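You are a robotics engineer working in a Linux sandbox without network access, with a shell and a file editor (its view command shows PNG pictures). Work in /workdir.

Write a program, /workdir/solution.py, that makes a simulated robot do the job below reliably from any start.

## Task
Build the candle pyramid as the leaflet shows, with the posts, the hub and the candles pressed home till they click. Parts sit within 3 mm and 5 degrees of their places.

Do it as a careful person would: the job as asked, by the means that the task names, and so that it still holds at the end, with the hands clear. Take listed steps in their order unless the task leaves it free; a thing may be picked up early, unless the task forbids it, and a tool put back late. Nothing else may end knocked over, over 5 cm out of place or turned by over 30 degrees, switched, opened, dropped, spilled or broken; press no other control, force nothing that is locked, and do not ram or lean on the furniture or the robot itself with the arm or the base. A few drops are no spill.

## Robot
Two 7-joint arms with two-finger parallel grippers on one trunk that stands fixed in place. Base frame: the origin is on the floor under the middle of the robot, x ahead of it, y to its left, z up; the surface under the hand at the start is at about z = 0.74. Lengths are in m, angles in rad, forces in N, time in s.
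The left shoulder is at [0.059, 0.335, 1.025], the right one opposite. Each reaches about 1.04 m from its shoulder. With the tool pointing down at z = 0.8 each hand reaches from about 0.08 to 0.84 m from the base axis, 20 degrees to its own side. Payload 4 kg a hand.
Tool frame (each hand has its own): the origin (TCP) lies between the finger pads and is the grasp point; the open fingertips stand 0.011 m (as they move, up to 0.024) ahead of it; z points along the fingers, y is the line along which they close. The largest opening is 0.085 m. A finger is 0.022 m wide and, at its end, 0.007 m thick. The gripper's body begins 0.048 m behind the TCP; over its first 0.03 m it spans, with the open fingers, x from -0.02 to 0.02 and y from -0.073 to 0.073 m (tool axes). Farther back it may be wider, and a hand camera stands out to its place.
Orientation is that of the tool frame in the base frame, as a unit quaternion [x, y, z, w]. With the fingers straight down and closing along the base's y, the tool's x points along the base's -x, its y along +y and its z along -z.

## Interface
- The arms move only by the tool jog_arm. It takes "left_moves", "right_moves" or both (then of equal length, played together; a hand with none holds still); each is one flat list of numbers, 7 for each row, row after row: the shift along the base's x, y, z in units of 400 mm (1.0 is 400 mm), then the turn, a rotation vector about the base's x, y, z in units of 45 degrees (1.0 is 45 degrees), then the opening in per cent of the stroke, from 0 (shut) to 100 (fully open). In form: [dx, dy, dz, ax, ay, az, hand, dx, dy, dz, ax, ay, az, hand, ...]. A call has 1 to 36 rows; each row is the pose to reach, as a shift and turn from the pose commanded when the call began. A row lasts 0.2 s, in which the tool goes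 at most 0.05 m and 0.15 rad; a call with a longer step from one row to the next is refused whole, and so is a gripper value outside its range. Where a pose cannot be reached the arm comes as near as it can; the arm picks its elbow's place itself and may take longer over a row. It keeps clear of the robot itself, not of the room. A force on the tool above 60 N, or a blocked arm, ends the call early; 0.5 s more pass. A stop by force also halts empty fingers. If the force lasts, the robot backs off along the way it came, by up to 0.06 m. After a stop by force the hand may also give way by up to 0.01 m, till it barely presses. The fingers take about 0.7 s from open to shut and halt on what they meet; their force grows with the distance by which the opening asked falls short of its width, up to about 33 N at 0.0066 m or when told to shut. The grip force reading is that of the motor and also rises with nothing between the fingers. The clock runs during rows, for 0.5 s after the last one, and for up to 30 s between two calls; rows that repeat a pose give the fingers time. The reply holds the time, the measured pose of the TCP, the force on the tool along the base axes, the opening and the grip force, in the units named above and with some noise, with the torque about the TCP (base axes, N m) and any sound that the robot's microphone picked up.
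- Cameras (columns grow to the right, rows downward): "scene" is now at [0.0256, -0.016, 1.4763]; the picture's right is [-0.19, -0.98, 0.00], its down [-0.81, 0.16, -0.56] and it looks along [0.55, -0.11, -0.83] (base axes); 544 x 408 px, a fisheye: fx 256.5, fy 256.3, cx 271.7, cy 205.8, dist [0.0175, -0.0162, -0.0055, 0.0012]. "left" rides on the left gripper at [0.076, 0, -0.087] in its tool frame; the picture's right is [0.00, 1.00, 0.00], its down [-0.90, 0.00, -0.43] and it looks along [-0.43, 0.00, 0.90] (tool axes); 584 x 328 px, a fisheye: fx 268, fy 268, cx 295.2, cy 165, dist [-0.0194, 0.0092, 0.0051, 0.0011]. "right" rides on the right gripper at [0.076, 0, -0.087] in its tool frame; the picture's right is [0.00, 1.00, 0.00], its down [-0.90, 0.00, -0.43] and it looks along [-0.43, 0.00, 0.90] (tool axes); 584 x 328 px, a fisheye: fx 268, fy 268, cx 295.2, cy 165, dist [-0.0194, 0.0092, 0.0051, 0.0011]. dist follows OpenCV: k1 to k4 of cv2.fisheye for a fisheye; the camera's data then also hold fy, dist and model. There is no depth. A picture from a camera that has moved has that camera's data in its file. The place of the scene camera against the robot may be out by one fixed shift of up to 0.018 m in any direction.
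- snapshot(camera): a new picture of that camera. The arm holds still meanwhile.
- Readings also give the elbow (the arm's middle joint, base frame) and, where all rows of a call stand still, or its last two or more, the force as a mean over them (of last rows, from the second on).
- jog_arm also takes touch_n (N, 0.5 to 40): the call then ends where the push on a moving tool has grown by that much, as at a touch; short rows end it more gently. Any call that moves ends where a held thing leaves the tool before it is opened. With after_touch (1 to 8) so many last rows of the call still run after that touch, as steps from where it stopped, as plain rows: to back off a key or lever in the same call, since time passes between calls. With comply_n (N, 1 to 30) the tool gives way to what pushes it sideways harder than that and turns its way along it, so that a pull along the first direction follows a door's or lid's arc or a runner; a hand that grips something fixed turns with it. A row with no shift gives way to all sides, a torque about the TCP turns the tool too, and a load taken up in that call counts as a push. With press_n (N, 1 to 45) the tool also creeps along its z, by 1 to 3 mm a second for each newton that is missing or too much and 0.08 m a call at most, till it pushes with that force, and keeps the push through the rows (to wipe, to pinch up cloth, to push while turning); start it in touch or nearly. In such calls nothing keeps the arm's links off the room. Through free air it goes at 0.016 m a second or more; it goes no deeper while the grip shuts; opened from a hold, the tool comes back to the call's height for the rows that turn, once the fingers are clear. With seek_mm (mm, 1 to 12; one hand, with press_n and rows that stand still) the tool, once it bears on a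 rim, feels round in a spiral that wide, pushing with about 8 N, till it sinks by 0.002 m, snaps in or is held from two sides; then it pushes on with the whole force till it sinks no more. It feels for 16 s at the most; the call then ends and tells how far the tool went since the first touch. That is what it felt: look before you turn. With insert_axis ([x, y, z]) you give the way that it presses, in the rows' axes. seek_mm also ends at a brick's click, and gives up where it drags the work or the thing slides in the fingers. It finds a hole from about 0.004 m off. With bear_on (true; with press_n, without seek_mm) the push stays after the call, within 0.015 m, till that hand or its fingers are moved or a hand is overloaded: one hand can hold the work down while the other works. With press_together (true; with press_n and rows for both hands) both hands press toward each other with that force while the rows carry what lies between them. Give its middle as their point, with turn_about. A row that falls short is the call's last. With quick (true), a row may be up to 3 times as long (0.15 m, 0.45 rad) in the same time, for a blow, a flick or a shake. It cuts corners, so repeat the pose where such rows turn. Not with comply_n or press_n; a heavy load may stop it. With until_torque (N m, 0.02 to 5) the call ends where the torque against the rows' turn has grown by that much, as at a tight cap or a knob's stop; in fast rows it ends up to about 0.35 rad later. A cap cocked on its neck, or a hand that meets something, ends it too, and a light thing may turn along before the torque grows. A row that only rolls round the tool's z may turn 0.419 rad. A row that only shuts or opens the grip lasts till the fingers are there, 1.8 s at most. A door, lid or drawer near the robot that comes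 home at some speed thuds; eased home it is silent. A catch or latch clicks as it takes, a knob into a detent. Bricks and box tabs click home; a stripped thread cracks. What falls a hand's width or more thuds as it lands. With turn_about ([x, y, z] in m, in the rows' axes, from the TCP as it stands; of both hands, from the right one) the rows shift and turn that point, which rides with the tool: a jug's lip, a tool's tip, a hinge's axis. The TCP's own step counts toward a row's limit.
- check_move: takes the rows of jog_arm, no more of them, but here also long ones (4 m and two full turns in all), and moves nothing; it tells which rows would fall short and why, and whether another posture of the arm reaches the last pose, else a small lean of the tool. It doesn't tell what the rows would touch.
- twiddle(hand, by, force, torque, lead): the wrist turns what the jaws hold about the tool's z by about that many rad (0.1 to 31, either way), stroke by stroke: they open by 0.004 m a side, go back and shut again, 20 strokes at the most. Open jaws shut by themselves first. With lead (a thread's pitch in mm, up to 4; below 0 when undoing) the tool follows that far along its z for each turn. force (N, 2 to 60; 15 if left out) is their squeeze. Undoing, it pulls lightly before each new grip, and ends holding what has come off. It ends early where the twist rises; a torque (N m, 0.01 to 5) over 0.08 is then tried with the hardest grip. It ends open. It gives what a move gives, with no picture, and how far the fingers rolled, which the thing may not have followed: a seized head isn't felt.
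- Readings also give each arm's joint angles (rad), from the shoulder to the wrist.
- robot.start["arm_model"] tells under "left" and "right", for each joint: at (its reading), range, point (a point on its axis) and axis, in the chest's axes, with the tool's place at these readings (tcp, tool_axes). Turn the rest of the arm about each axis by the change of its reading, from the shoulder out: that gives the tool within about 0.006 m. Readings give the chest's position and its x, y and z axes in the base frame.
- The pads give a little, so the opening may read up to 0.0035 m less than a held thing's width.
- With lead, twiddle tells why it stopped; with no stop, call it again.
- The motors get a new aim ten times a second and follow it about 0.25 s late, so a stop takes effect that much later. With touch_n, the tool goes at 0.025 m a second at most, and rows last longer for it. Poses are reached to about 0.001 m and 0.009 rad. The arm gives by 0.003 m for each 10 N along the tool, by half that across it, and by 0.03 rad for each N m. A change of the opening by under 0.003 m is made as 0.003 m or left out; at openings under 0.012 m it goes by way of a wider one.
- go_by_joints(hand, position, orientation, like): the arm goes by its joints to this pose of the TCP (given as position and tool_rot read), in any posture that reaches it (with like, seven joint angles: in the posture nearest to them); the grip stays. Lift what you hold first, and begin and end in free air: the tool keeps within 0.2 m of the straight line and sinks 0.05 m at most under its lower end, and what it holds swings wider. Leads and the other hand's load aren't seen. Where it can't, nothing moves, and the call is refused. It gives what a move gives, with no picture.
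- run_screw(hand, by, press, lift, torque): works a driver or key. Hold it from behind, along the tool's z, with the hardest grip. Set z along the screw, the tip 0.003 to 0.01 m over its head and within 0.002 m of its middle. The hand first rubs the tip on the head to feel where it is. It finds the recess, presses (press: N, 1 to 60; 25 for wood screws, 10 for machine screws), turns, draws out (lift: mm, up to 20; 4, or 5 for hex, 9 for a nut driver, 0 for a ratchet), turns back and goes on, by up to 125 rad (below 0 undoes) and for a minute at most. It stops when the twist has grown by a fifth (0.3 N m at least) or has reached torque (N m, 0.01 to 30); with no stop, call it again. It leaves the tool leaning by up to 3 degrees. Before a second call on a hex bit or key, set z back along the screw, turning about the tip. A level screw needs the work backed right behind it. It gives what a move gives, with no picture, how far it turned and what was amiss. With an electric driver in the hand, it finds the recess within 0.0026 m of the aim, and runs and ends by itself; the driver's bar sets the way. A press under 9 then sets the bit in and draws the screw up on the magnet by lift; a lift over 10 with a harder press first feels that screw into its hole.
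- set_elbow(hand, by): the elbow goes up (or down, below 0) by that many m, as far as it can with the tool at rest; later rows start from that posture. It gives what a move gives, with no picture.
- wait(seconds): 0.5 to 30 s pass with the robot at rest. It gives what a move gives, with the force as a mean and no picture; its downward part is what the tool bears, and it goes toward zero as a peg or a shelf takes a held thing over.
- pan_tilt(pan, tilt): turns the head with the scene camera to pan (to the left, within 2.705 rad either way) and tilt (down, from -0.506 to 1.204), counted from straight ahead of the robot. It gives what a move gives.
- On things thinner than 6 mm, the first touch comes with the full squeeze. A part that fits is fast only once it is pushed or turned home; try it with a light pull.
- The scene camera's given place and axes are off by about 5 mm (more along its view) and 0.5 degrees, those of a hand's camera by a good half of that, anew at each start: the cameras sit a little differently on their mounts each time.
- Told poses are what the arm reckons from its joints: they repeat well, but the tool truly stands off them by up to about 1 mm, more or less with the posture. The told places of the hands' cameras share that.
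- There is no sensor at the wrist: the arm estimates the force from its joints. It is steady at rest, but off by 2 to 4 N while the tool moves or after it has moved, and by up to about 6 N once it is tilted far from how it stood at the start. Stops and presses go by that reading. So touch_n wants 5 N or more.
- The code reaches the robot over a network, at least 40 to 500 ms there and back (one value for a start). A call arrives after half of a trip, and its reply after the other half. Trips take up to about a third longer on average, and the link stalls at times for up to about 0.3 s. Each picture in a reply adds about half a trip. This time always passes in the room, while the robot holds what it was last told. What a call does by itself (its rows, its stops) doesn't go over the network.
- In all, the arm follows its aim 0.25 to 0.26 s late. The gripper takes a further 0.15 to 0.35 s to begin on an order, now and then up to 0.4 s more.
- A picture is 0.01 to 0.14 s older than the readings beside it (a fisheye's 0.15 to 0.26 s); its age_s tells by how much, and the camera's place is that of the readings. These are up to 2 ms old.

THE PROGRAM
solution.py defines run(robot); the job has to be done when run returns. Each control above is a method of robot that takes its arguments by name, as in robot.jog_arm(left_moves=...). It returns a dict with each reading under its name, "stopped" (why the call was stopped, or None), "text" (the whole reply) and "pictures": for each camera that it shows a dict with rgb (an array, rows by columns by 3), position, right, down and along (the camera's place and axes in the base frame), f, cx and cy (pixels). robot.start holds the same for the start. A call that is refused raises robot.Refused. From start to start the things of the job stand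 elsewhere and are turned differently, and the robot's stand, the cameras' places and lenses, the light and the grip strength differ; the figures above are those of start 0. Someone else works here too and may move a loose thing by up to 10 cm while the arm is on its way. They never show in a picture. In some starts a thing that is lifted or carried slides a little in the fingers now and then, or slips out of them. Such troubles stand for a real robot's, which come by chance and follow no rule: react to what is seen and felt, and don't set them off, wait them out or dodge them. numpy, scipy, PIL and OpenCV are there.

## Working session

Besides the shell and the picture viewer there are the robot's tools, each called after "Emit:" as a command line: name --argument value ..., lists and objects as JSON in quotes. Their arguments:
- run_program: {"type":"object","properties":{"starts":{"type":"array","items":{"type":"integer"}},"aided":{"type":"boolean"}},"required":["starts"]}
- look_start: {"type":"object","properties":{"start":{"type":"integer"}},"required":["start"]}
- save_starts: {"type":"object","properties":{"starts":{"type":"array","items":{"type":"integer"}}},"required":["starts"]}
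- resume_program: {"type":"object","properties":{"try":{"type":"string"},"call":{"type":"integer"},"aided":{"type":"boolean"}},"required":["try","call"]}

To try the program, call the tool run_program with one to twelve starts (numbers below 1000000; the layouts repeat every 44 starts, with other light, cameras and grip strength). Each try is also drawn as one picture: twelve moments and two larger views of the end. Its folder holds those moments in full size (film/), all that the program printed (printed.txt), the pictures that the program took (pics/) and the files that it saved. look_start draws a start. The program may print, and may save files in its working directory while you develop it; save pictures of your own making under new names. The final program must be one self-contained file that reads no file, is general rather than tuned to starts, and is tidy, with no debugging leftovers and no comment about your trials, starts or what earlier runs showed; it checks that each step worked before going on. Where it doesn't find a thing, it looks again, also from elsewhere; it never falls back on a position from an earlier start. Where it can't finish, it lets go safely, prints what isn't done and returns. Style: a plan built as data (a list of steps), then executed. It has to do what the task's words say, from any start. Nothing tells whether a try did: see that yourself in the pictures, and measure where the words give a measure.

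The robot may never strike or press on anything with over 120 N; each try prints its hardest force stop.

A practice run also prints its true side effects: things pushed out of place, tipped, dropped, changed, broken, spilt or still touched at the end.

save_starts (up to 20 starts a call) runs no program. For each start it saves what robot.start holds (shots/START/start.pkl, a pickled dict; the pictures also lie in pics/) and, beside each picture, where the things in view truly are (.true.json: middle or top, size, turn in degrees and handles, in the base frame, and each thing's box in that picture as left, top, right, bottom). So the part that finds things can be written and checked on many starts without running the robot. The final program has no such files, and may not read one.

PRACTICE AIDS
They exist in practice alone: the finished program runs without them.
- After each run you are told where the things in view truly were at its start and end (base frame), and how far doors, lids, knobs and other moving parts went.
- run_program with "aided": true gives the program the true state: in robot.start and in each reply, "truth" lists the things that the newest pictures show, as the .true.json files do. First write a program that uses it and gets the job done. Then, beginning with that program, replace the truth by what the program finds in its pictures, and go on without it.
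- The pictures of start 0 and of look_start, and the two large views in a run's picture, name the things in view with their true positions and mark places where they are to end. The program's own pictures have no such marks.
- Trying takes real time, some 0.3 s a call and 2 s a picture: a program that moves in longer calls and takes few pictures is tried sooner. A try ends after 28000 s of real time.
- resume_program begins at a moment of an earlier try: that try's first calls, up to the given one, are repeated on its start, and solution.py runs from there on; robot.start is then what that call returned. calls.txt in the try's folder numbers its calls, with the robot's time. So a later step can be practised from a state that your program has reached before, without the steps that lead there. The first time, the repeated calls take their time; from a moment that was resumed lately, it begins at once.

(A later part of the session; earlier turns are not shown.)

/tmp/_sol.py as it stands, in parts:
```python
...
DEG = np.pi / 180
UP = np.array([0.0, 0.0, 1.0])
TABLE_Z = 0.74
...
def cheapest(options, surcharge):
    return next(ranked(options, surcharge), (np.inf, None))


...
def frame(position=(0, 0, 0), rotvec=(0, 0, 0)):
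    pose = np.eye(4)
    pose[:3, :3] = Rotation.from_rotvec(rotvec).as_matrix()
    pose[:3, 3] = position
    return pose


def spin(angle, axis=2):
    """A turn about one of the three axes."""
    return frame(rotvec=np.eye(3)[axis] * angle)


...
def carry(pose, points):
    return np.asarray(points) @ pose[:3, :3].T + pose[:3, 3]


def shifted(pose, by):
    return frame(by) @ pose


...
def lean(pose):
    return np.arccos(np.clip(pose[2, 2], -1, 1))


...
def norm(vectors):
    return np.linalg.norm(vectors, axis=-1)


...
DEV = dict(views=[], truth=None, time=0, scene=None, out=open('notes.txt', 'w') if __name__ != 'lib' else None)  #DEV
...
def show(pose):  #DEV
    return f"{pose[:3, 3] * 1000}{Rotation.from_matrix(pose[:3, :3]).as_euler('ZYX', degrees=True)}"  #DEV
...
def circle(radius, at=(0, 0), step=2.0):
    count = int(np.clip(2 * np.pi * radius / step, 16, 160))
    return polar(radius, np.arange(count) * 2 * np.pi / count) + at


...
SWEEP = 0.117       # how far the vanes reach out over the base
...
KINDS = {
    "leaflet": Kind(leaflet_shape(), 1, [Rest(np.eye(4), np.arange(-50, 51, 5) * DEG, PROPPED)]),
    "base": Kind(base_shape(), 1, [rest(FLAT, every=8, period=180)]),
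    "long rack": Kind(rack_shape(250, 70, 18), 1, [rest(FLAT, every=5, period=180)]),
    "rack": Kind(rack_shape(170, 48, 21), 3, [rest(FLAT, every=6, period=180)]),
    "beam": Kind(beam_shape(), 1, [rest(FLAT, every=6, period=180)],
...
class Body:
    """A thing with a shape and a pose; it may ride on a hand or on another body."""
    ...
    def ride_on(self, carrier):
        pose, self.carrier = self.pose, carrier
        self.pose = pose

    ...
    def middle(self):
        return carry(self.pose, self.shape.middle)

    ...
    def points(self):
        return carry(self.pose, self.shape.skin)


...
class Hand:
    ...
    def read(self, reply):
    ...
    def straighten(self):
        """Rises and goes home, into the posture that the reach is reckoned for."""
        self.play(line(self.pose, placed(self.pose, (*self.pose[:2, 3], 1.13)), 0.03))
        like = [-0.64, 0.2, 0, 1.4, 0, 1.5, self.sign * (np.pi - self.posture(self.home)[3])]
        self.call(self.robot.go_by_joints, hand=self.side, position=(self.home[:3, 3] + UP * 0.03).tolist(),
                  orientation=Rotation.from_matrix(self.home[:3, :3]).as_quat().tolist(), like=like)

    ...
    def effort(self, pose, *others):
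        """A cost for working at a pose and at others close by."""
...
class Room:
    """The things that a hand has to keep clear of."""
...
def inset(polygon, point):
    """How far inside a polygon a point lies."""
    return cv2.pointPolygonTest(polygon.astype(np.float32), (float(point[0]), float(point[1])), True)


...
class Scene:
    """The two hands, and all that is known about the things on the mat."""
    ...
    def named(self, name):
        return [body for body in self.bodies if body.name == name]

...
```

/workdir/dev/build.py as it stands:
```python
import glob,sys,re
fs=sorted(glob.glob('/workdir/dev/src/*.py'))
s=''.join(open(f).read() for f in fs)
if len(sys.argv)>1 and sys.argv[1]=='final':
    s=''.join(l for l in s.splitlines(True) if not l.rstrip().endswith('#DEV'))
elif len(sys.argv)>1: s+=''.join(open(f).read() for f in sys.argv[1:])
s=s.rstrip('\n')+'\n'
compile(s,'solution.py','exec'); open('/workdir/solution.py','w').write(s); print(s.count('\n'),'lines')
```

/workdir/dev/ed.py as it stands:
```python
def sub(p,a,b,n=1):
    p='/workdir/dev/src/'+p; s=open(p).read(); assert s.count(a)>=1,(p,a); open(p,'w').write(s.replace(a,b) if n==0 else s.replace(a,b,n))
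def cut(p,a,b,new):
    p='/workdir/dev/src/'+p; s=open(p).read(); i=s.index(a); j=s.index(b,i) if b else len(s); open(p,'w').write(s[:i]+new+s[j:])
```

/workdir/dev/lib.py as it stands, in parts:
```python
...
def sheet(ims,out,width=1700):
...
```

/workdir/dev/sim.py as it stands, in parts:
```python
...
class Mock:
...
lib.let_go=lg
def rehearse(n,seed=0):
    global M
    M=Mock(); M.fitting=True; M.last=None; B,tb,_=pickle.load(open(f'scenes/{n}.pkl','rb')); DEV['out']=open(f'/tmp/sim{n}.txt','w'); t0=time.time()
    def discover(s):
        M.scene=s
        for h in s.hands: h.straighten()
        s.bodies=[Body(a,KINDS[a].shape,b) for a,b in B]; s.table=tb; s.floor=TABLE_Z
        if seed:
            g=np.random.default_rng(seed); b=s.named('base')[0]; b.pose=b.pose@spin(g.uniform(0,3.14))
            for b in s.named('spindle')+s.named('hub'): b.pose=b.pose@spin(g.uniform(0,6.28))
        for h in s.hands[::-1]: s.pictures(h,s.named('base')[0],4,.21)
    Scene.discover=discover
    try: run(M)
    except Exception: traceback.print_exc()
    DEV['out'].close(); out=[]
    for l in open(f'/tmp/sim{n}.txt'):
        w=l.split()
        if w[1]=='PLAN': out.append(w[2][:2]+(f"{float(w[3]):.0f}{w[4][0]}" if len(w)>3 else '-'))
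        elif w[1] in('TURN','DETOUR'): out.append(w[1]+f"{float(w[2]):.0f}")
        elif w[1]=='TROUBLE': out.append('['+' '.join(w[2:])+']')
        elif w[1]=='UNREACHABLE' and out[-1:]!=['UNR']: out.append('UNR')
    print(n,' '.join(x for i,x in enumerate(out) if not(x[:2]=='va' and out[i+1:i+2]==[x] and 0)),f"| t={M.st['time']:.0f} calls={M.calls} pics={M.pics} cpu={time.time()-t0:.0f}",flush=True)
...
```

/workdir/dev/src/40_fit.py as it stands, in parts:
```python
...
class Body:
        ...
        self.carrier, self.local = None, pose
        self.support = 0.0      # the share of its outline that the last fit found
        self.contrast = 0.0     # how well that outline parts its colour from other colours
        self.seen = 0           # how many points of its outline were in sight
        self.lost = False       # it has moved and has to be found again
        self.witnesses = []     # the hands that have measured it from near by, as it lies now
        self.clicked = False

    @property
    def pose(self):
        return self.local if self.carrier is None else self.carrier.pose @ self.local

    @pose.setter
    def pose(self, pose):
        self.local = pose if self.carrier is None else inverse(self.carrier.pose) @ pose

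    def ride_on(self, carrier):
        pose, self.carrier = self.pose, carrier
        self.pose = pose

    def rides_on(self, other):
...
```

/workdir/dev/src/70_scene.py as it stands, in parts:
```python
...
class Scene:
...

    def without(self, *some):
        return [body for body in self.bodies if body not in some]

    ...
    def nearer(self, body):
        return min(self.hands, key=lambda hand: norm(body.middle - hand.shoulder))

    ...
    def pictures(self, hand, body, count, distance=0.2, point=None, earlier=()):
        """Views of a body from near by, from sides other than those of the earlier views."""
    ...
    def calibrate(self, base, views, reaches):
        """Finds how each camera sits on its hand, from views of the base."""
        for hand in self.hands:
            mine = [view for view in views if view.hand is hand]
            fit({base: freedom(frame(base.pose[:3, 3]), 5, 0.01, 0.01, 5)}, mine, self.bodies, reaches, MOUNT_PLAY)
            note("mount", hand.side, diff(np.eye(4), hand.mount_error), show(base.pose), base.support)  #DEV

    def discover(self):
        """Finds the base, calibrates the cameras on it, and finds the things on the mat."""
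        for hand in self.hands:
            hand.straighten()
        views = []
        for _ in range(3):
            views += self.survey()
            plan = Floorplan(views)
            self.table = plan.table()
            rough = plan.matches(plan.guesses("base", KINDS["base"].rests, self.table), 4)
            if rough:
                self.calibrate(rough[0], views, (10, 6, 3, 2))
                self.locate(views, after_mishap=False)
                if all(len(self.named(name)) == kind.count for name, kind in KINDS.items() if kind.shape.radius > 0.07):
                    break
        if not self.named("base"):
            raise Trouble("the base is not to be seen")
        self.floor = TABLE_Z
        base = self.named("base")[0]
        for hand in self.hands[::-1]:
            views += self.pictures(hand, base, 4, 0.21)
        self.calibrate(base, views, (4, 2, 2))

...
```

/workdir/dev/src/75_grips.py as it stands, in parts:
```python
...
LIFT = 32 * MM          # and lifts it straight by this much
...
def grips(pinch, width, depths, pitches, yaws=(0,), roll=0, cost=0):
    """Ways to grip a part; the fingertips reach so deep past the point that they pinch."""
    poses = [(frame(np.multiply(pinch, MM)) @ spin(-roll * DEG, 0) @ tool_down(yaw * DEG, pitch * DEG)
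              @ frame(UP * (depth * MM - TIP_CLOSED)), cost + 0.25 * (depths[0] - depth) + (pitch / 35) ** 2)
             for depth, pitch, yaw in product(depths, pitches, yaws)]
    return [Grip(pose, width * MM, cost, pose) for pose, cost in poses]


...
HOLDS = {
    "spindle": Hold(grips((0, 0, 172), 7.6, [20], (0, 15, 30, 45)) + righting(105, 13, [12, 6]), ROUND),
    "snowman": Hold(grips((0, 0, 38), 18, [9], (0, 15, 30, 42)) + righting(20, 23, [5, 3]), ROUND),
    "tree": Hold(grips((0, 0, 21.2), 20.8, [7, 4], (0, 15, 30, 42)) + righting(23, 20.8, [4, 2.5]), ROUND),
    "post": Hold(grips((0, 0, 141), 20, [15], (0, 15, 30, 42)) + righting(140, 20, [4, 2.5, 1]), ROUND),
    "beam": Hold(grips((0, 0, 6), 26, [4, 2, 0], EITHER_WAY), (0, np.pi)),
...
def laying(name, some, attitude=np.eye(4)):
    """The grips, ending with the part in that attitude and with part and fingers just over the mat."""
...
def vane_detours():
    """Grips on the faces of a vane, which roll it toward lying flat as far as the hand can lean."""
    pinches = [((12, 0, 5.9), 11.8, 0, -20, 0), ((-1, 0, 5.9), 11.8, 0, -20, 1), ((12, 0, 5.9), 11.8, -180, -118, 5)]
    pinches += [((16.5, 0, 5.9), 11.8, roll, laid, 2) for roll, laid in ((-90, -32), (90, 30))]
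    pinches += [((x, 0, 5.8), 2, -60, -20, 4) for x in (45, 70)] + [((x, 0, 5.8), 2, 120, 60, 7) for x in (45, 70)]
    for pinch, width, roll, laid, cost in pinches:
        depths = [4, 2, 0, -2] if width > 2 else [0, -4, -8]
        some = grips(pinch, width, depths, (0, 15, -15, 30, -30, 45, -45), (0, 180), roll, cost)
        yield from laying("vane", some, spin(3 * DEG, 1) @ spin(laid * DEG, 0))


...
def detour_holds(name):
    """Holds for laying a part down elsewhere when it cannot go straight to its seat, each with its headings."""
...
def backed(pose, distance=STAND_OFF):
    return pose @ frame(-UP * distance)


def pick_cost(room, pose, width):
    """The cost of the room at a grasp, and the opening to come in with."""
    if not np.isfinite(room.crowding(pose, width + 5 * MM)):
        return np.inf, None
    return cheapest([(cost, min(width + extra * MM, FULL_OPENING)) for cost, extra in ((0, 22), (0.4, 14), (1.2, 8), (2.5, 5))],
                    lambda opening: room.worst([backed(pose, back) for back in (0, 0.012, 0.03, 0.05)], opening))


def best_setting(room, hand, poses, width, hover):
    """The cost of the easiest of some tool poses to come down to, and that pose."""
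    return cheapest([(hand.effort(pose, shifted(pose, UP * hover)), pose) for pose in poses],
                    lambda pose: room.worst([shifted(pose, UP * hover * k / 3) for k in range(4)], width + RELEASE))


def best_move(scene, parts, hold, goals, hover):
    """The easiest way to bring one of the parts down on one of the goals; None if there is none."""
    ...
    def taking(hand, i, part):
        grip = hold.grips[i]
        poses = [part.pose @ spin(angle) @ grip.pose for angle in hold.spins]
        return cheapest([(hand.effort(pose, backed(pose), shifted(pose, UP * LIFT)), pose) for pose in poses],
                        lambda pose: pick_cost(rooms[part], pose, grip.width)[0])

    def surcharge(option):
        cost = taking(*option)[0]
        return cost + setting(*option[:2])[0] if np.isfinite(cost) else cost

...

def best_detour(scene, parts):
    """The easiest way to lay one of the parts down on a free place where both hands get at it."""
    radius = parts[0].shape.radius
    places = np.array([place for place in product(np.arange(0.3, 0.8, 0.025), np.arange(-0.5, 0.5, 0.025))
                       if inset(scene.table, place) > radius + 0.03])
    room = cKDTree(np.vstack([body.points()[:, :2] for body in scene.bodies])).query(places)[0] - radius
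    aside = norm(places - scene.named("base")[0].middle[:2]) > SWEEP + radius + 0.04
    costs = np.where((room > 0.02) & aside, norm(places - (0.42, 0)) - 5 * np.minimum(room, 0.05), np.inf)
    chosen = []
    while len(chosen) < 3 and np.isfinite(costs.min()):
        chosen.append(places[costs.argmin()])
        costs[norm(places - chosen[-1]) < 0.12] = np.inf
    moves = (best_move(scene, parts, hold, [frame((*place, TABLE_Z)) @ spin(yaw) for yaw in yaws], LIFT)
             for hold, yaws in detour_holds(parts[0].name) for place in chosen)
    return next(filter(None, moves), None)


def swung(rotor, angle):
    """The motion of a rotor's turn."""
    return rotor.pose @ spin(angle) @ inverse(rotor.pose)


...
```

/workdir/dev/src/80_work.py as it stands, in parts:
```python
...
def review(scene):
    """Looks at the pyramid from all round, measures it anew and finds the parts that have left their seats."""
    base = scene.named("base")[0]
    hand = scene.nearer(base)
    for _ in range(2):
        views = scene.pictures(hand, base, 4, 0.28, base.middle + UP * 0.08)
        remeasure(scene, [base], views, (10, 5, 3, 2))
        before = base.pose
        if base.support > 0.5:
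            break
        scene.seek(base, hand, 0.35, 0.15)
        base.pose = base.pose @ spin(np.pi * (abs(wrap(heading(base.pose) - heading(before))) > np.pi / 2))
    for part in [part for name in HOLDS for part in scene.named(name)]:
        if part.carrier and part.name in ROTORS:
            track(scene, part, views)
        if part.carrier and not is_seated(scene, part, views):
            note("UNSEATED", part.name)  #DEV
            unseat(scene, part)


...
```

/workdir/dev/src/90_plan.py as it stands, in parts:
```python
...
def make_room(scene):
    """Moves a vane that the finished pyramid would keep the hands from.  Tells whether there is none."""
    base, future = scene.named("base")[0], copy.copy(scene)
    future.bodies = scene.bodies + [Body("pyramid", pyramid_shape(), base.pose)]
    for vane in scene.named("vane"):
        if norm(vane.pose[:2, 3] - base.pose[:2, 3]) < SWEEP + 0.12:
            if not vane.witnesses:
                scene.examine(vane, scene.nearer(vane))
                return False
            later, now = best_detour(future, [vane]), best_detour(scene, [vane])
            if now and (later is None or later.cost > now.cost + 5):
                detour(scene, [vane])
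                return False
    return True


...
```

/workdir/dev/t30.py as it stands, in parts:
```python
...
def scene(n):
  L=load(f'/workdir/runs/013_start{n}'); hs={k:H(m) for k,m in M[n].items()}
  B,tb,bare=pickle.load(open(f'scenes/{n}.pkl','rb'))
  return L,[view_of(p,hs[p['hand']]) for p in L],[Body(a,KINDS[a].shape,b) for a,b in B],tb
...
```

```bash
cd /workdir/dev && grep -E "PLAN|DETOUR|TURN|TROUBLE" /tmp/sim18.txt | tail -70 | head -20; echo; grep -E "PLAN|DETOUR|TURN|TROUBLE" /tmp/sim11.txt | tail -76 | head -24
```

```text
[1043] PLAN hub 2.02 right [578.33  32.62 782.63][ 132.91   12.07 -179.93] [ 652.88 -146.65  982.25][-120.14   12.   -180.  ] 37.20
[1106] PLAN vane 3.47 right [ 634.53 -384.65  791.55][  5.25   1.19 179.55] [ 617.01 -133.41  985.32][ 164.86    0.   -180.  ] 33.80
[1125] PLAN vane 3.47 right [ 634.53 -384.65  791.55][  5.25   1.19 179.55] [ 617.01 -133.41  985.32][ 164.86    0.   -180.  ] 33.80
[1166] PLAN vane 3.83 right [ 634.96 -444.99  793.2 ][   5.02  -10.95 -179.42] [ 678.76 -119.61  986.8 ][ 44.86 -12.   180.  ] 33.80
[1184] PLAN vane 3.83 right [ 634.96 -444.99  793.2 ][   5.02  -10.95 -179.42] [ 678.76 -119.61  986.8 ][ 44.86 -12.   180.  ] 33.80
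[1233] PLAN vane 4.09 right [ 537.99 -524.14  777.43][-21.94   0.73 148.71] [ 687.48 -152.48  986.8 ][-15.14 -12.   180.  ] 33.80
[1252] PLAN vane 4.09 right [ 537.99 -524.14  777.43][-21.94   0.73 148.71] [ 687.48 -152.48  986.8 ][-15.14 -12.   180.  ] 33.80
[1297] PLAN vane 7.83 right [ 525.96 -409.27  780.12][ -54.97   14.59 -158.36] [ 645.83 -110.32  984.84][-75.14  12.   180.  ] 19.80
[1315] PLAN vane 7.83 right [ 525.96 -409.27  780.12][ -54.97   14.59 -158.36] [ 645.83 -110.32  984.84][-75.14  12.   180.  ] 19.80
[1354] PLAN vane 7.08 right [ 506.29 -303.96  776.18][ -14.29  -10.75 -148.92] [ 627.01 -171.1   987.32][ 44.86   0.   180.  ] 19.80
[1400] PLAN vane
[1400] DETOUR 1.81 left 11.80 [463.9  395.14 753.  ][-30.  11. -30.] [478.8   35.49 752.82][-60.   3. -20.]
[1454] PLAN vane
[1454] DETOUR 1.86 left 11.80 [478.8   35.49 753.  ][-60.  11. -30.] [463.9  395.14 752.82][-30.   3. -20.]
[1496] PLAN vane
[1496] DETOUR 1.81 left 11.80 [463.9  395.14 753.  ][-30.  11. -30.] [478.8   35.49 752.82][-60.   3. -20.]
[1541] PLAN vane
[1541] DETOUR 1.86 left 11.80 [478.8   35.49 753.  ][-60.  11. -30.] [463.9  395.14 752.82][-30.   3. -20.]
[1583] PLAN vane
[1583] DETOUR 1.81 left 11.80 [463.9  395.14 753.  ][-30.  11. -30.] [478.8   35.49 752.82][-60.   3. -20.]

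[877] PLAN candle 13.27 right [497.4  336.26 806.29][-149.52   60.14 -179.43] [712.47 -51.51 828.28][ -80.08   59.82 -179.73] 35.80
[945] PLAN hub 2.36 left [577.32 220.08 781.71][ 46.67  23.99 179.84] [639.19  10.27 980.44][-164.31   24.   -180.  ] 37.20
[967] PLAN hub 2.36 left [577.32 220.08 781.71][ 46.67  23.99 179.84] [639.19  10.27 980.44][-164.31   24.   -180.  ] 37.20
[1016] PLAN vane 3.61 right [ 440.58 -165.44  791.15][  -3.53   13.14 -179.62] [624.52 -25.86 984.13][-119.31   12.   -180.  ] 33.80
[1035] PLAN vane 3.61 right [ 440.58 -165.44  791.15][  -3.53   13.14 -179.62] [624.52 -25.86 984.13][-119.31   12.   -180.  ] 33.80
[1081] PLAN vane 4.06 right [ 511.3  -448.12  774.17][ 15.01  21.   149.23] [602.28  11.61 984.13][-179.31   12.   -180.  ] 25.80
[1096] PLAN vane 4.06 right [ 511.3  -448.12  774.17][ 15.01  21.   149.23] [602.28  11.61 984.13][-179.31   12.   -180.  ] 25.80
[1148] PLAN vane 7.23 right [ 542.31 -341.51  777.65][-11.01  -9.7  150.11] [675.09  12.48 984.54][  0.69 -24.   180.  ] 25.80
[1162] PLAN vane 7.23 right [ 542.31 -341.51  777.65][-11.01  -9.7  150.11] [675.09  12.48 984.54][  0.69 -24.   180.  ] 25.80
[1209] PLAN vane 9.06 right [ 520.23 -237.16  776.48][-90.93 -10.38 149.64] [660.17  37.63 984.54][ 60.69 -24.   180.  ] 19.80
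[1226] PLAN vane 9.06 right [ 520.23 -237.16  776.48][-90.93 -10.38 149.64] [660.17  37.63 984.54][ 60.69 -24.   180.  ] 19.80
[1283] PLAN vane
[1283] DETOUR 6.72 right 2.00 [ 783.4  -234.51  753.96][-63.2   10.74 -31.52] [449.39 141.33 752.82][-90.   3. -20.]
[1304] PLAN vane
[1304] DETOUR 6.72 right 2.00 [ 783.4  -234.51  753.96][-63.2   10.74 -31.52] [449.39 141.33 752.82][-90.   3. -20.]
[1368] PLAN vane 5.04 left [463.6  135.42 776.93][-78.09  -9.87 150.12] [660.77 -13.01 984.54][-59.31 -24.   180.  ] 33.80
[1418] PLAN vane
[1418] DETOUR 14.31 right 2.00 [ 635.8  -108.87  753.04][-50.37  -0.15 166.03] [486.53 119.3  762.34][-150.    3.   60.]
[1487] PLAN vane
[1487] DETOUR 3.82 left 11.80 [486.53 119.3  746.7 ][-150.   -8.   90.] [569.89 163.76 758.53][120.   3.  30.]
[1535] PLAN vane
[1535] DETOUR 4.06 left 11.80 [569.89 163.76 746.7 ][120.  -8.  90.] [491.32  99.11 762.17][180.   3.  30.]
[1580] PLAN vane
[1580] DETOUR 3.68 left 11.80 [491.32  99.11 746.7 ][180.  -8.  90.] [408.68 200.89 758.53][ 0.  3. 30.]
```

```bash
cd /workdir/dev && python3 - <<'E'
from ed import *
sub('75_grips.py','''    pinches += [((x, 0, 5.8), 2, -60, -20, 4) for x in (45, 70)] + [((x, 0, 5.8), 2, 120, 60, 7) for x in (45, 70)]
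''','''    pinches += [((x, 0, 5.8), 2, roll, laid, 6) for x in (45, 70) for roll, laid in ((-120, -77), (60, 0))]
''')
s=open('sim.py').read()
s=s.replace("def rehearse(n,seed=0):","""_d=lib.detour
def det(scene,parts):
    pickle.dump(([(b.name,b.pose,b.carrier.name if b.carrier else None) for b in scene.bodies],scene.table),open(f'/tmp/det{M.n}_{M.k}.pkl','wb')); M.k+=1
    if M.k>12: raise SystemExit
    _d(scene,parts)
lib.detour=det
def rehearse(n,seed=0):""").replace("M=Mock(); M.fitting=True;","M=Mock(); M.n=n; M.k=0; M.fitting=True;").replace("except Exception: traceback.print_exc()","except SystemExit: pass\n    except Exception: traceback.print_exc()")
open('sim.py','w').write(s)
E
(OMP_NUM_THREADS=1 timeout 570 python3 sim.py 5 11 > /tmp/a.txt 2>&1 &) ; OMP_NUM_THREADS=1 timeout 570 python3 sim.py 18 16 > /tmp/b.txt 2>&1; sleep 45; cat /tmp/a.txt /tmp/b.txt; ls /tmp/det*
```

```text
Stopped: no hand gets at the vane
Not in place: vane, vane
5 sp3l sp3l tr3r tr3r tr3l tr3l sn11l TURN1 sn3r sn3r po3l po3l po4r po4r be2r be2r ca2l ca2l ca2r ca2r ca7r ca7r ca10r ca10r hu2r hu2r va2r va2r va4r va4r va5r va5r va- DETOUR14 va- DETOUR4 va7l va- [no hand gets at the vane] va- [no hand gets at the vane] va- [no hand gets at the vane] va- [no hand gets at the vane] va- [no hand gets at the vane] va- [no hand gets at the vane] va- [no hand gets at the vane] va- [no hand gets at the vane] | t=1952 calls=613 pics=230 cpu=87
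11 DETOUR13 sp2l sp2l tr3l tr3l tr4l tr4l sn- TURN4 sn3l sn3l po2l po2l po3l po3l be4l be4l ca2l ca2l ca2l ca2l ca7l ca7l ca13r ca13r hu2l hu2l va4r va4r va4r va4r va7r va7r va9r va9r va- DETOUR5 va4l va- DETOUR8 va- DETOUR8 va- TURN2 va4l | t=1666 calls=559 pics=187 cpu=94
Stopped: no hand gets at the vane
Not in place: vane
18 sp4l sp4l tr3r tr3r tr5r tr5r sn- TURN2 sn3r sn3r po3l po3l po4r po4r be3r be3r ca2l ca2l ca2r ca2r ca7r ca7r ca10r ca10r hu2r hu2r va3r va3r va4r va4r va4r va4r va8r va8r va7r va- [no hand gets at the vane] va- [no hand gets at the vane] va- [no hand gets at the vane] va- [no hand gets at the vane] va- [no hand gets at the vane] va- [no hand gets at the vane] va- [no hand gets at the vane] va- [no hand gets at the vane] | t=1714 calls=552 pics=208 cpu=86
16 DETOUR5 sp1l sp1l tr3l tr3l tr3l tr3l sn4l sn4l po1l po1l po1l po1l be2r be2r ca2l ca2l ca2l ca2l ca2l ca2l ca2l ca2l hu1l hu1l va2r va2r va2r va2r va2r va2r va3l va7r va- DETOUR6 va- DETOUR6 va2l | t=1393 calls=479 pics=176 cpu=79
/tmp/det11_0.pkl
/tmp/det11_1.pkl
/tmp/det11_2.pkl
/tmp/det11_3.pkl
/tmp/det16_0.pkl
/tmp/det16_1.pkl
/tmp/det16_2.pkl
/tmp/det18_0.pkl
/tmp/det18_1.pkl
/tmp/det18_2.pkl
/tmp/det18_3.pkl
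/tmp/det18_4.pkl
/tmp/det18_5.pkl
/tmp/det18_6.pkl
/tmp/det18_7.pkl
/tmp/det5_0.pkl
/tmp/det5_1.pkl
/tmp/det5_2.pkl
/tmp/det5_3.pkl
/tmp/det5_4.pkl
/tmp/det5_5.pkl
/tmp/det5_6.pkl
/tmp/det5_7.pkl
/tmp/det5_8.pkl
/tmp/det5_9.pkl
```

```bash
cd /workdir/dev && cat > det.py <<'E'
from lib import *
import lib, sim
def load(f):
    B,tb=pickle.load(open(f,'rb')); M=sim.Mock(); sim.M=M; DEV['out']=open('/tmp/x.txt','w'); s=Scene(M); M.scene=s
    for h in s.hands: h.straighten(); h.pose=h.home
    s.bodies=[Body(a,KINDS[a].shape,b) for a,b,c in B]; s.table=tb; s.floor=TABLE_Z
    for b,(a,_,c) in zip(s.bodies,B):
        if c: b.ride_on(s.named(c)[0])
    return s
def plot(s,extra=(),S=900):
    im=np.full((int(.9*S),int(1.4*S),3),255,np.uint8); P=lambda p:np.c_[(0.7-p[:,1])*S,(1.1-p[:,0])*S].astype(np.int32)
    cv2.polylines(im,[P(s.table)],True,(0,160,0))
    pts=np.vstack([b.points() for b in s.bodies]); pts=pts[np.argsort(pts[:,2])]
    col=cv2.applyColorMap(np.clip((pts[:,2]-.74)/.25*255,0,255).astype(np.uint8)[:,None],cv2.COLORMAP_JET)[:,0]
    for p,c in zip(P(pts),col): cv2.circle(im,tuple(map(int,p)),1,tuple(map(int,c)),-1)
    for e in extra:
        for p in P(e): cv2.circle(im,tuple(map(int,p)),2,(0,0,0),-1)
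    return im
if __name__=='__main__':
    ims=[]
    for f in sys.argv[1:]:
        s=load(f); ims.append(plot(s,S=600))
        for v in s.named('vane'):
            if not v.carrier: print(f,show(v.pose))
    sheet(ims,'/workdir/v/a.png')
E
OMP_NUM_THREADS=1 python3 det.py /tmp/det18_0.pkl /tmp/det5_3.pkl; grep -E "DETOUR" /tmp/sim5.txt
```

```text
/tmp/det18_0.pkl [ 759.8  -284.98  752.86][-97.39  10.84 -27.95]
/tmp/det5_3.pkl [ 727.67 -423.48  752.69][-120.25   10.94  -29.19]
/tmp/det5_3.pkl [ 753.46 -279.58  752.53][-113.18   10.75  -29.9 ]
[1233] DETOUR 13.80 right 2.00 [ 584.1  -284.41  747.49][-39.76  -4.72 -76.52] [491.26   1.74 759.04][180.   3. -77.]
[1289] DETOUR 4.32 left 11.80 [491.26   1.74 746.3 ][180.   -5.6 -77. ] [428.52 135.31 755.55][-60.   3. -32.]
```

View /workdir/v/a.png

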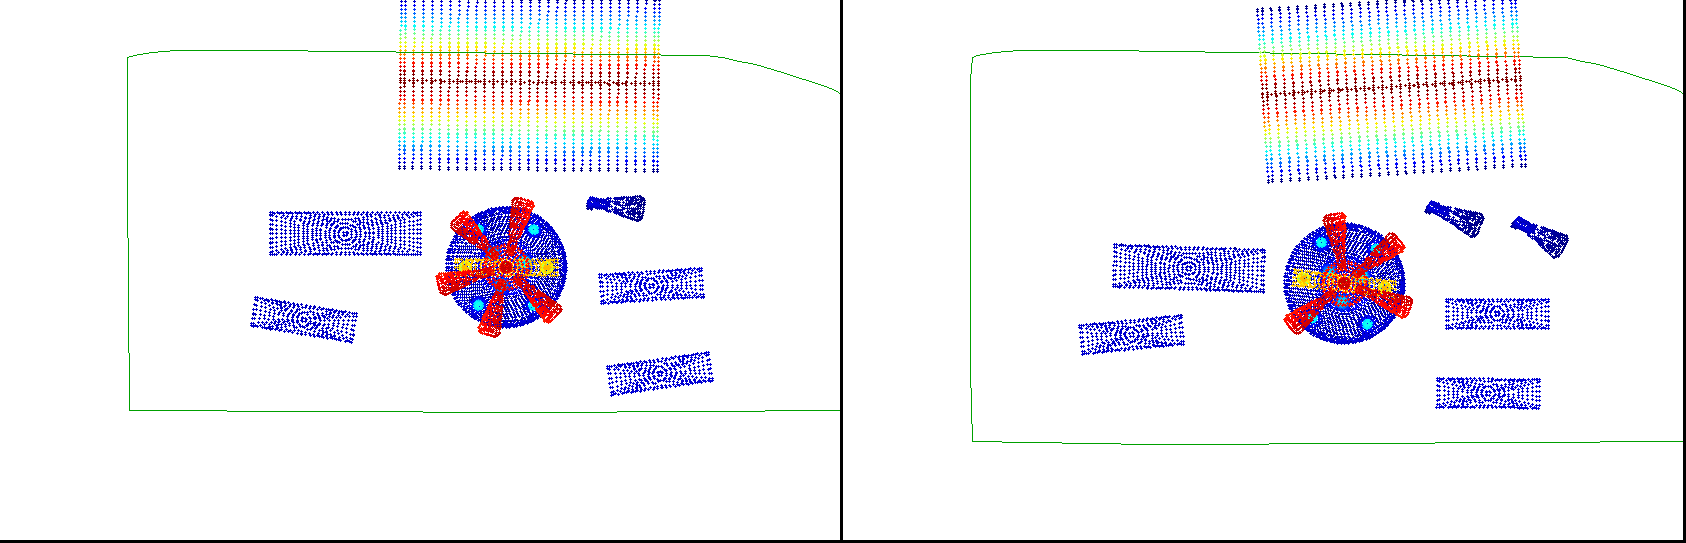

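```bash
cd /workdir/dev && grep -n -i -B1 -A14 "vane" src_015/75_grips.py | sed -n 1,80p; ls ../runs; grep -l DETOUR ../runs/*/notes.txt
```

```text
28-    "hub": Hold(grips((0, 0, 27), 15.2, [7, 5, 3, 1], (0, 12, 24, 36)), ROUND),
29:    "vane": Hold(grips((11, 0, 6.5), 11.8, [4, 2, 0], EITHER_WAY, (0, 180)), (0,)),
30-}
31-
32-
33-def laying(name, some, attitude=np.eye(4), cost=0):
34-    """The grips, ending with the part in that attitude and with part and fingers just over the mat."""
35-    shape, laid = KINDS[name].shape, []
36-    for grip in some:
37-        fingers = carry(attitude @ grip.pose, finger_shape(round((grip.width + RELEASE) / MM)).corners)
38-        lowest = min(carry(attitude, shape.skin)[:, 2].min() - 0.5 * MM, fingers[:, 2].min() - 2 * MM)
39-        end = shifted(attitude @ grip.pose, -np.append(carry(attitude, shape.middle)[:2], lowest))
40-        laid.append(grip._replace(cost=grip.cost + cost, end=end))
41-    return laid
42-
43-
44:def vane_detours():
45:    """Grips on the faces or edges of a vane's root, which roll it toward lying flat as far as the hand can lean."""
46-    for roll in range(-180, 76, 15):
47-        skew = abs(wrap(roll, 90)) * DEG
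48-        laid = roll + np.clip(-20 - roll, -58, 58)
49-        for x in (12, -1) if abs(roll) <= 45 else (12,) if roll == -180 else (16.5,):
50-            some = grips((x, 0, 5.9), 11.8 * (np.cos(skew) + np.sin(skew)), [4, 2, 0, -2][:4 - 2 * (skew > 0)],
51-                         (0, 15, -15, 30, -30), (0, 180), roll)
52:            yield from laying("vane", some, spin(3 * DEG, 1) @ spin(laid * DEG, 0), skew + (x < 0) + abs(laid + 20) / 15)
53-
54-
55-@lru_cache(maxsize=None)
56-def detour_hold(name):
57-    """Grips for laying a part down elsewhere when it cannot go straight to its seat."""
58:    if name == "vane":
59:        return Hold(list(vane_detours()), (0,))
60-    return Hold(laying(name, HOLDS[name].grips) if name not in ("spindle", "post") else [], HOLDS[name].spins)
61-
62-
63-# ---------------------------------------------------------------- choosing a move
64-
65-# The hand takes the part with the tool at grasp (in the part's frame) and brings it to goal.
66-Move = namedtuple("Move", "cost hand part grasp width opening goal")
67-
68-
69-def backed(pose, distance=STAND_OFF):
70-    return pose @ frame(-UP * distance)
71-
72-
73-def pick_cost(room, pose, width):
--
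139-def best_turn(scene, rotor, angle):
140:    """The easiest way to turn the spindle or the hub, by itself or by a vane; None if there is none."""
141:    handles = [rotor] + [body for body in scene.named("vane") if body.carrier is rotor]
142-    rooms = {handle: Room(scene.without(handle), TABLE_Z) for handle in handles}
143-    swings = [swung(rotor, part) for part in np.linspace(0, angle, 4)]
144-    options = []
145-    for hand, handle in product(scene.hands, handles):
146-        for grip, twist in product(*HOLDS[handle.name]):
147-            start = handle.pose @ spin(twist) @ grip.pose
148-            if hand.strain(start) < 1:
149-                arc = [swing @ start for swing in swings]
150-                if np.ptp([hand.posture(pose)[3] for pose in arc]) < np.pi:
151-                    cost = grip.cost + hand.effort(*arc, backed(arc[0]), backed(arc[-1]))
152-                    options.append((cost, (hand, handle, start, grip.width)))
153-    cost, best = cheapest(options, lambda option: pick_cost(rooms[option[1]], *option[2:])[0])
154-    if best is None:
155-        return None
002_start1
003_start0
004_start0
005_start0
006_start0
007_start0
008_start0
009_start0
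010_start0
011_start0
012_start0
012_start1
013_start0
013_start1
013_start11
013_start14
013_start15
013_start16
013_start17
013_start18
013_start19
013_start3
013_start4
013_start5
014_start0
014_start4
015_start0
015_start1
015_start2
015_start4
../runs/015_start0/notes.txt
../runs/015_start1/notes.txt
../runs/015_start2/notes.txt
```

```bash
cd /workdir/runs && for r in 015_start0 015_start1 015_start2; do echo == $r; grep -E -A60 "DETOUR" $r/notes.txt | grep -E "DETOUR|closed|held|TRUTH|examine|TROUBLE" | cut -c1-200 | head -40; done
```

```text
== 015_start0
[1320] DETOUR 4.40 right [ 427.6 -303.6  752.1][113.7  -5.7 -17.7] [420.1  36.1 752.8][-120.    3.  -20.]
[1325] TRUTH vane [ 0.7 -0.4  1.2] yaw 114.00 114 tilt 18 17.56
[1330] closed vane 12.00 of 16.12
[1334] TROUBLE the fingers missed the vane
[1353] examine vane ('[19.4  5.1 -0.4][  47.9 -170.1   -9.4]', np.float64(0.8), np.float64(0.56))
[1353] DETOUR 11.66 left [ 446.7 -298.8  751.7][ 97.7  -0.  167.2] [421.9 -34.9 768.3][ 120.    3. -122.]
[1373] TRUTH vane [-0.3 -0.5  0.9] yaw 98.00 98 tilt 167 165.85
[1378] closed vane 12.00 of 11.80
[1387] held vane [-0.1  0.6  0.5][ 0.  -0.   0.3] sup 0.83 0.36 87
[1387] TRUTH vane [ 0.2  0.1 -0.2] yaw 121.00 121 tilt 122 122.09
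[1425] examine vane ('[-16.9  -9.9 -27.6][-56.1  93.3   1. ]', np.float64(0.82), np.float64(0.66))
[1450] closed vane 12.00 of 11.80
[1480] TRUTH vane [-1.6 -1.1  9.2] yaw 125.00 125 tilt 167 13.99
[1485] closed vane 12.00 of 11.80
[1500] held vane [-0.1 -0.1 -0.2][ 0.1 -0.  -0. ] sup 0.80 0.61 142
[1500] TRUTH vane [0.3 0.5 9.4] yaw -68.00 -68 tilt 178 2.31
== 015_start1
[1387] DETOUR 3.88 right [ 588.9 -116.6  752.2][-17.3  10.5 -30.1] [435.5 196.2 752.8][-150.    3.  -20.]
[1416] TRUTH vane [0.2 0.5 1.1] yaw -17.00 -17 tilt 32 32.46
[1422] closed vane 16.80 of 16.69
[1458] held vane [-0.   0.  -0.1][-0.  -0.4  0.2] sup 0.83 0.67 139
[1458] TRUTH vane [-0.7  0.6  1.4] yaw -150.00 -150 tilt 20 19.93
[1492] examine vane ('[ 1.6 -1.  -1.7][11.5 -2.  -1.3]', np.float64(0.83), np.float64(0.61))
[1514] closed vane 12.10 of 11.80
[1558] TRUTH vane [-0.6 -1.7  1. ] yaw -152.00 -152 tilt 32 30.39
[1564] closed vane 12.40 of 11.80
[1573] held vane [-0.6 -0.8  1.6][ 0.7 -1.3 -0.4] sup 0.84 0.43 146
[1573] TRUTH vane [ 0.2 -0.6  1. ] yaw -147.00 -147 tilt 2 1.07
[1575] held vane [-0.2  0.1 -0.1][-0.  -0.   0.2] sup 0.81 0.46 139
== 015_start2
[306] DETOUR 4.20 left [ 722.7 -192.3  753.9][161.6  10.5 -29.4] [691.3 450.6 752.8][180.   3. -20.]
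[340] TRUTH vane [ 0.7 -0.9 -0.6] yaw 161.00 162 tilt 32 31.64
[346] closed vane 16.80 of 16.69
[360] held vane [-0.2 -0.1 -0.3][-0.  -0.6  0.3] sup 0.89 0.65 62
[360] TRUTH vane [ 1.2 -0.5  0.6] yaw 180.00 -180 tilt 21 20.10
[387] examine vane ('[ 0.8 -5.4 -0.2][10.5 -7.8 -2.6]', np.float64(0.85), np.float64(0.66))
[397] TRUTH spindle [-0.   0.8 -1.6] yaw -98.00 22 tilt 0 0.39
[403] closed spindle 8.00 of 7.60
[410] held spindle [ 0.4 -0.9 -0.6][-0.5  0.   0.2] sup 0.75 0.34 463
[410] TRUTH spindle [-0.4  1.  -0.4] yaw -74.00 46 tilt 0 0.23
[413] held spindle [ 0.  -0.3  0.2][-0.1 -0.   0.1] sup 0.74 0.35 463
[413] TRUTH spindle [-0.2  0.7 -0.4] yaw -75.00 45 tilt 0 0.22
[439] TRUTH spindle [-0.5  0.4  0.7] yaw -75.00 45 tilt 0 0.22
[450] TRUTH tree [ 0.1  0.5 -0.8] yaw -72.00 0 tilt 0 0.09
[1663] DETOUR 2.35 right [ 669.7 -270.3  753.4][-28.8  10.3 -31. ] [413.9 120.1 752.8][-30.   3. -20.]
[1682] TRUTH vane [ 0.4 -0.  -0.4] yaw -29.00 -29 tilt 32 32.46
[1688] closed vane 16.40 of 16.12
[1698] held vane [ 0.1  0.1 -1.7][-0.8 -1.1 -0.8] sup 0.91 0.84 135
[1698] TRUTH vane [ 0.1  0.  -0.1] yaw -31.00 -31 tilt 22 20.47
[1734] examine vane ('[ 0.5 -1.   1. ][-4.2 11.5  1.9]', np.float64(0.79), np.float64(0.62))
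[1770] closed vane 12.00 of 11.80
[1787] TROUBLE the right hand did not get there (out of reach)
[1803] TRUTH vane [-0.5 -0.9 -0.4] yaw -30.00 -29 tilt 32 31.25
[1810] closed vane 12.00 of 11.80
```

```bash
cd /workdir/dev && python3 - <<'E'
from ed import *
cut('75_grips.py','def vane_detours():','@lru_cache(maxsize=None)\ndef detour_holds','''def vane_detours():
    """Grips which roll a vane toward lying flat as far as the hand can lean."""
    # Each row: where along the vane, width, the vane's roll when the tool stands upright and when it is laid, cost.
    faces = [(12, 11.8, 0, -20, 0), (-1, 11.8, 0, -20, 1), (16.5, 11.8, -90, -32, 2), (16.5, 11.8, 90, 32, 4),
             (12, 11.8, -180, -118, 5)]
    edges = [(12, 16.7, -45, -20, 4), (-1, 16.7, -45, -20, 5), (16.5, 16.7, 45, -10, 4), (16.5, 16.7, -135, -77, 6)]
    blade = [(x, 2, roll, laid, 7) for x in (45, 70) for roll, laid in ((-120, -77), (60, 0))]
    for rows, depths in ((faces, [4, 2, 0, -2]), (edges, [4, 2]), (blade, [0, -4, -8])):
        for x, width, roll, laid, cost in rows:
            some = grips((x, 0, 5.9), width, depths, (0, 15, -15, 30, -30, 45, -45), (0, 180), roll, cost)
            yield from laying("vane", some, spin(3 * DEG, 1) @ spin(laid * DEG, 0))


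''')
E
rm /tmp/det*; (OMP_NUM_THREADS=1 timeout 570 python3 sim.py 5 11 > /tmp/a.txt 2>&1 &) ; OMP_NUM_THREADS=1 timeout 570 python3 sim.py 18 17 > /tmp/b.txt 2>&1; sleep 5; cat /tmp/a.txt /tmp/b.txt; ls /tmp/det*
```

```text
5 sp3l sp3l tr3r tr3r tr3l tr3l sn11l TURN1 sn3r sn3r po3l po3l po4r po4r be2r be2r ca2l ca2l ca2r ca2r ca7r ca7r ca10r ca10r hu2r hu2r va2r va2r va4r va4r va5r va5r va- DETOUR6 va5r va5r va- DETOUR6 va- DETOUR6 va7l TURN1 va4r va4r va- DETOUR15 va- DETOUR4 va- TURN1 va8l | t=1776 calls=591 pics=201 cpu=109
11 DETOUR13 sp2l sp2l tr3l tr3l tr4l tr4l sn- TURN4 sn3l sn3l po2l po2l po3l po3l be4l be4l ca2l ca2l ca2l ca2l ca7l ca7l ca13r ca13r hu2l hu2l va4r va4r va4r va4r va7r va7r va9r va9r va- DETOUR5 va4l va- DETOUR6 va- DETOUR6 va- DETOUR3 va5l | t=1665 calls=562 pics=189 cpu=113
18 sp4l sp4l tr3r tr3r tr5r tr5r sn- TURN2 sn3r sn3r po3l po3l po4r po4r be3r be3r ca2l ca2l ca2r ca2r ca7r ca7r ca10r ca10r hu2r hu2r va3r va3r va4r va4r va4r va4r va8r va8r va7r va- DETOUR6 va8r TURN4 va4r va4r | t=1579 calls=535 pics=180 cpu=108
17 sp3l sp3l tr4l tr4l tr6l tr6l sn12l TURN4 sn3l sn3l po2l po2l po4l po4l be5l be5l ca2l ca2l ca2l ca2l ca7l ca7l ca14r ca14r hu2l hu2l va4r va4r va4r va4r va9l TURN3 va6r va9l va9l va- DETOUR5 va- DETOUR5 va4l va- DETOUR7 va- DETOUR7 va6l | t=1559 calls=541 pics=182 cpu=198
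/tmp/det11_0.pkl
/tmp/det11_1.pkl
/tmp/det11_2.pkl
/tmp/det11_3.pkl
/tmp/det11_4.pkl
/tmp/det17_0.pkl
/tmp/det17_1.pkl
/tmp/det17_2.pkl
/tmp/det17_3.pkl
/tmp/det18_0.pkl
/tmp/det5_0.pkl
/tmp/det5_1.pkl
/tmp/det5_2.pkl
/tmp/det5_3.pkl
/tmp/det5_4.pkl
```

```bash
cd /workdir/dev && python3 - <<'E'
from ed import *
sub('75_grips.py','''def best_setting(room,''','''def best_grasp(room, hand, pose, grip, spins):
    """The cost of taking a part at a pose with a grip, and the tool's pose for it."""
    poses = [pose @ spin(angle) @ grip.pose for angle in spins]
    return cheapest([(hand.effort(pose, backed(pose), shifted(pose, UP * LIFT)), pose) for pose in poses],
                    lambda pose: pick_cost(room, pose, grip.width)[0])


def best_setting(room,''')
cut('75_grips.py','''        grip = hold.grips[i]
        poses = [part.pose''','''    def surcharge''','''        return best_grasp(rooms[part], hand, part.pose, hold.grips[i], hold.spins)

''')
cut('75_grips.py','def best_detour(','def swung(','''def free_places(scene, radius):
    """A few places on the mat with room for a thing of that radius, near the robot's middle if they can be."""
    places = np.array([place for place in product(np.arange(0.3, 0.8, 0.025), np.arange(-0.5, 0.5, 0.025))
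                       if inset(scene.table, place) > radius + 0.03])
    room = cKDTree(np.vstack([body.points()[:, :2] for body in scene.bodies])).query(places)[0] - radius
    aside = norm(places - scene.base.middle[:2]) > SWEEP + radius + 0.04
    costs = np.where((room > 0.02) & aside, norm(places - (0.42, 0)) - 5 * np.minimum(room, 0.05), np.inf)
    chosen = []
    while len(chosen) < 4 and np.isfinite(costs.min()):
        chosen.append(places[costs.argmin()])
        costs[norm(places - chosen[-1]) < 0.1] = np.inf
    return chosen


def best_detour(scene, parts):
    """The easiest way to lay one of the parts down on a free place, if possible so that both hands get at it."""
    name, shape, room = parts[0].name, parts[0].shape, Room(scene.bodies, TABLE_Z)
    lying = KINDS[name].rests[0].pose
    lying = shifted(lying, -carry(lying, shape.middle) * (1, 1, 0))

    def is_handy(goal):
        return all(any(best_grasp(room, hand, goal @ lying, grip, HOLDS[name].spins)[0] < 4
                       for grip in HOLDS[name].grips) for hand in scene.hands)

    places = free_places(scene, shape.radius)
    for (hold, yaws), choosy, place in product(detour_holds(name), (True, False), places):
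        goals = [frame((*place, TABLE_Z)) @ spin(yaw) for yaw in yaws]
        goals = list(filter(is_handy, goals)) if choosy else goals
        if move := goals and best_move(scene, parts, hold, goals, LIFT):
            return move
    return None


''')
sub('70_scene.py','''    def without(self''','''    @property
    def base(self):
        return self.named("base")[0]

    def without(self''')
sub('70_scene.py','''        base = self.named("base")[0]
        for hand in self.hands[::-1]:
            views += self.pictures(hand, base, 4, 0.21)
        self.calibrate(base, views, (4, 2, 2))''','''        for hand in self.hands[::-1]:
            views += self.pictures(hand, self.base, 4, 0.21)
        self.calibrate(self.base, views, (4, 2, 2))''')
sub('80_work.py','''    base = scene.named("base")[0]
    hand = scene.nearer(base)''','''    base, hand = scene.base, scene.nearer(scene.base)''')
sub('90_plan.py','scene.named("base")[0], copy','scene.base, copy')
E
rm /tmp/det*; (OMP_NUM_THREADS=1 timeout 570 python3 sim.py 5 11 19 > /tmp/a.txt 2>&1 &) ; OMP_NUM_THREADS=1 timeout 570 python3 sim.py 18 15 1 3 > /tmp/b.txt 2>&1; sleep 5; cat /tmp/a.txt /tmp/b.txt; grep DETOUR /tmp/sim{5,11,18}.txt
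```

```text
5 sp3l sp3l tr3r tr3r tr3l tr3l sn11l TURN1 sn3r sn3r po3l po3l po4r po4r be2r be2r ca2l ca2l ca2r ca2r ca7r ca7r ca10r ca10r hu2r hu2r va2r va2r va4r va4r va5r va5r va- DETOUR6 va5r va5r va- DETOUR6 va- DETOUR6 va- TURN1 va3r va3r va- DETOUR15 va- DETOUR4 va- DETOUR4 va6r TURN1 va3r va3r | t=1823 calls=606 pics=207 cpu=161
11 DETOUR14 sp2l sp2l tr3l tr3l tr4l tr4l sn- TURN4 sn3l sn3l po2l po2l po3l po3l be4l be4l ca2l ca2l ca2l ca2l ca7l ca7l ca13r ca13r hu2l hu2l va4r va4r va4r va4r va7r va7r va9r va9r va- DETOUR4 va4l va- DETOUR7 va- DETOUR7 va- TURN1 va6r va6r | t=1667 calls=561 pics=190 cpu=149
19 DETOUR5 sp2r sp2r tr3r tr3r tr4l tr4l sn4r sn4r po1l po1l po3r po3r be3r be3r ca2l ca2l ca2r ca2r ca2r ca2r ca2l ca2l hu1r hu1r va2r va2r va2r va2r va3r va3r va3r va3r va3r va3r va5r va5r | t=1425 calls=489 pics=174 cpu=96
18 sp4l sp4l tr3r tr3r tr5r tr5r sn- TURN2 sn3r sn3r po3l po3l po4r po4r be3r be3r ca2l ca2l ca2r ca2r ca7r ca7r ca10r ca10r hu2r hu2r va3r va3r va4r va4r va4r va4r va8r va8r va7r va- DETOUR6 va8r TURN4 va4r va4r | t=1579 calls=535 pics=180 cpu=139
15 DETOUR7 sp7l sp7l tr3l tr3l tr5l tr5l sn9r TURN8 sn3r sn3r po2l po2l po6l po6l be4l be4l ca2l ca2l ca3l ca3l ca4l ca4l ca5r ca5r hu3l hu3l va3r va3r va6r va6r va7r va- DETOUR3 va- DETOUR3 va8l va- DETOUR8 va- DETOUR8 va6l va- DETOUR9 va- DETOUR9 va10r TURN2 va6l | t=1697 calls=584 pics=192 cpu=119
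1 sp3l sp3l tr3l tr3l tr3l tr3l sn3r sn3r po1l po1l po1l po1l be2l be2l ca2l ca2l ca2l ca2l ca3l ca3l ca4l ca4l hu2l hu2l va2l va2l va2r va2r va3r va3r va3r va4r va4r va- DETOUR8 va- TURN2 va4l | t=1423 calls=490 pics=177 cpu=126
3 sp3l sp3l tr3r tr3r tr6l TURN1 tr3l tr3l sn7r sn7r po2l po2l po4l po4l be2r be2r ca2l ca2l ca2l ca2l ca5r ca5r ca7r ca7r hu1r hu1r va2r va2r va2r va2r va2r va2r va3r va4r va4r va8r | t=1396 calls=485 pics=169 cpu=140
/tmp/sim5.txt:[1233] DETOUR 5.80 right 16.70 [ 753.46 -279.58  752.53][-113.18   10.75  -29.9 ] [470.14  36.1  752.82][-120.    3.  -20.]
/tmp/sim5.txt:[1359] DETOUR 5.97 right 16.70 [ 727.67 -423.48  752.69][-120.25   10.94  -29.19] [485.49  21.2  752.82][-150.    3.  -20.]
/tmp/sim5.txt:[1381] DETOUR 5.97 right 16.70 [ 727.67 -423.48  752.69][-120.25   10.94  -29.19] [485.49  21.2  752.82][-150.    3.  -20.]
/tmp/sim5.txt:[1541] DETOUR 15.39 right 2.00 [ 584.1  -284.41  747.49][-39.76  -4.72 -76.52] [484.86  22.14 759.04][-150.    3.  -77.]
/tmp/sim5.txt:[1609] DETOUR 4.40 right 11.80 [484.86  22.14 746.3 ][-150.    -5.6  -77. ] [469.84 136.26 755.55][-120.    3.  -32.]
/tmp/sim5.txt:[1629] DETOUR 4.40 right 11.80 [484.86  22.14 746.3 ][-150.    -5.6  -77. ] [469.84 136.26 755.55][-120.    3.  -32.]
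/tmp/sim11.txt:[104] DETOUR 13.77 right 11.80 [ 635.8  -108.87  753.04][-50.37  -0.15 166.03] [ 658.8  -301.58  767.97][   0.    3. -118.]
/tmp/sim11.txt:[1333] DETOUR 4.47 right 11.80 [ 658.8  -301.58  746.3 ][  0.   -5.6 -77. ] [408.68  99.05 755.55][ -0.   3. -32.]
/tmp/sim11.txt:[1436] DETOUR 7.22 right 16.70 [ 783.4  -234.51  753.96][-63.2   10.74 -31.52] [470.14 136.1  752.82][-120.    3.  -20.]
/tmp/sim11.txt:[1461] DETOUR 7.22 right 16.70 [ 783.4  -234.51  753.96][-63.2   10.74 -31.52] [470.14 136.1  752.82][-120.    3.  -20.]
/tmp/sim18.txt:[1368] DETOUR 6.29 right 16.70 [ 759.8  -284.98  752.86][-97.39  10.84 -27.95] [541.33   0.61 752.82][180.   3. -20.]
```

```bash
cd /workdir/dev && python3 build.py && rm -rf src_016 && cp -r src src_016
```

```text
2141 lines
```

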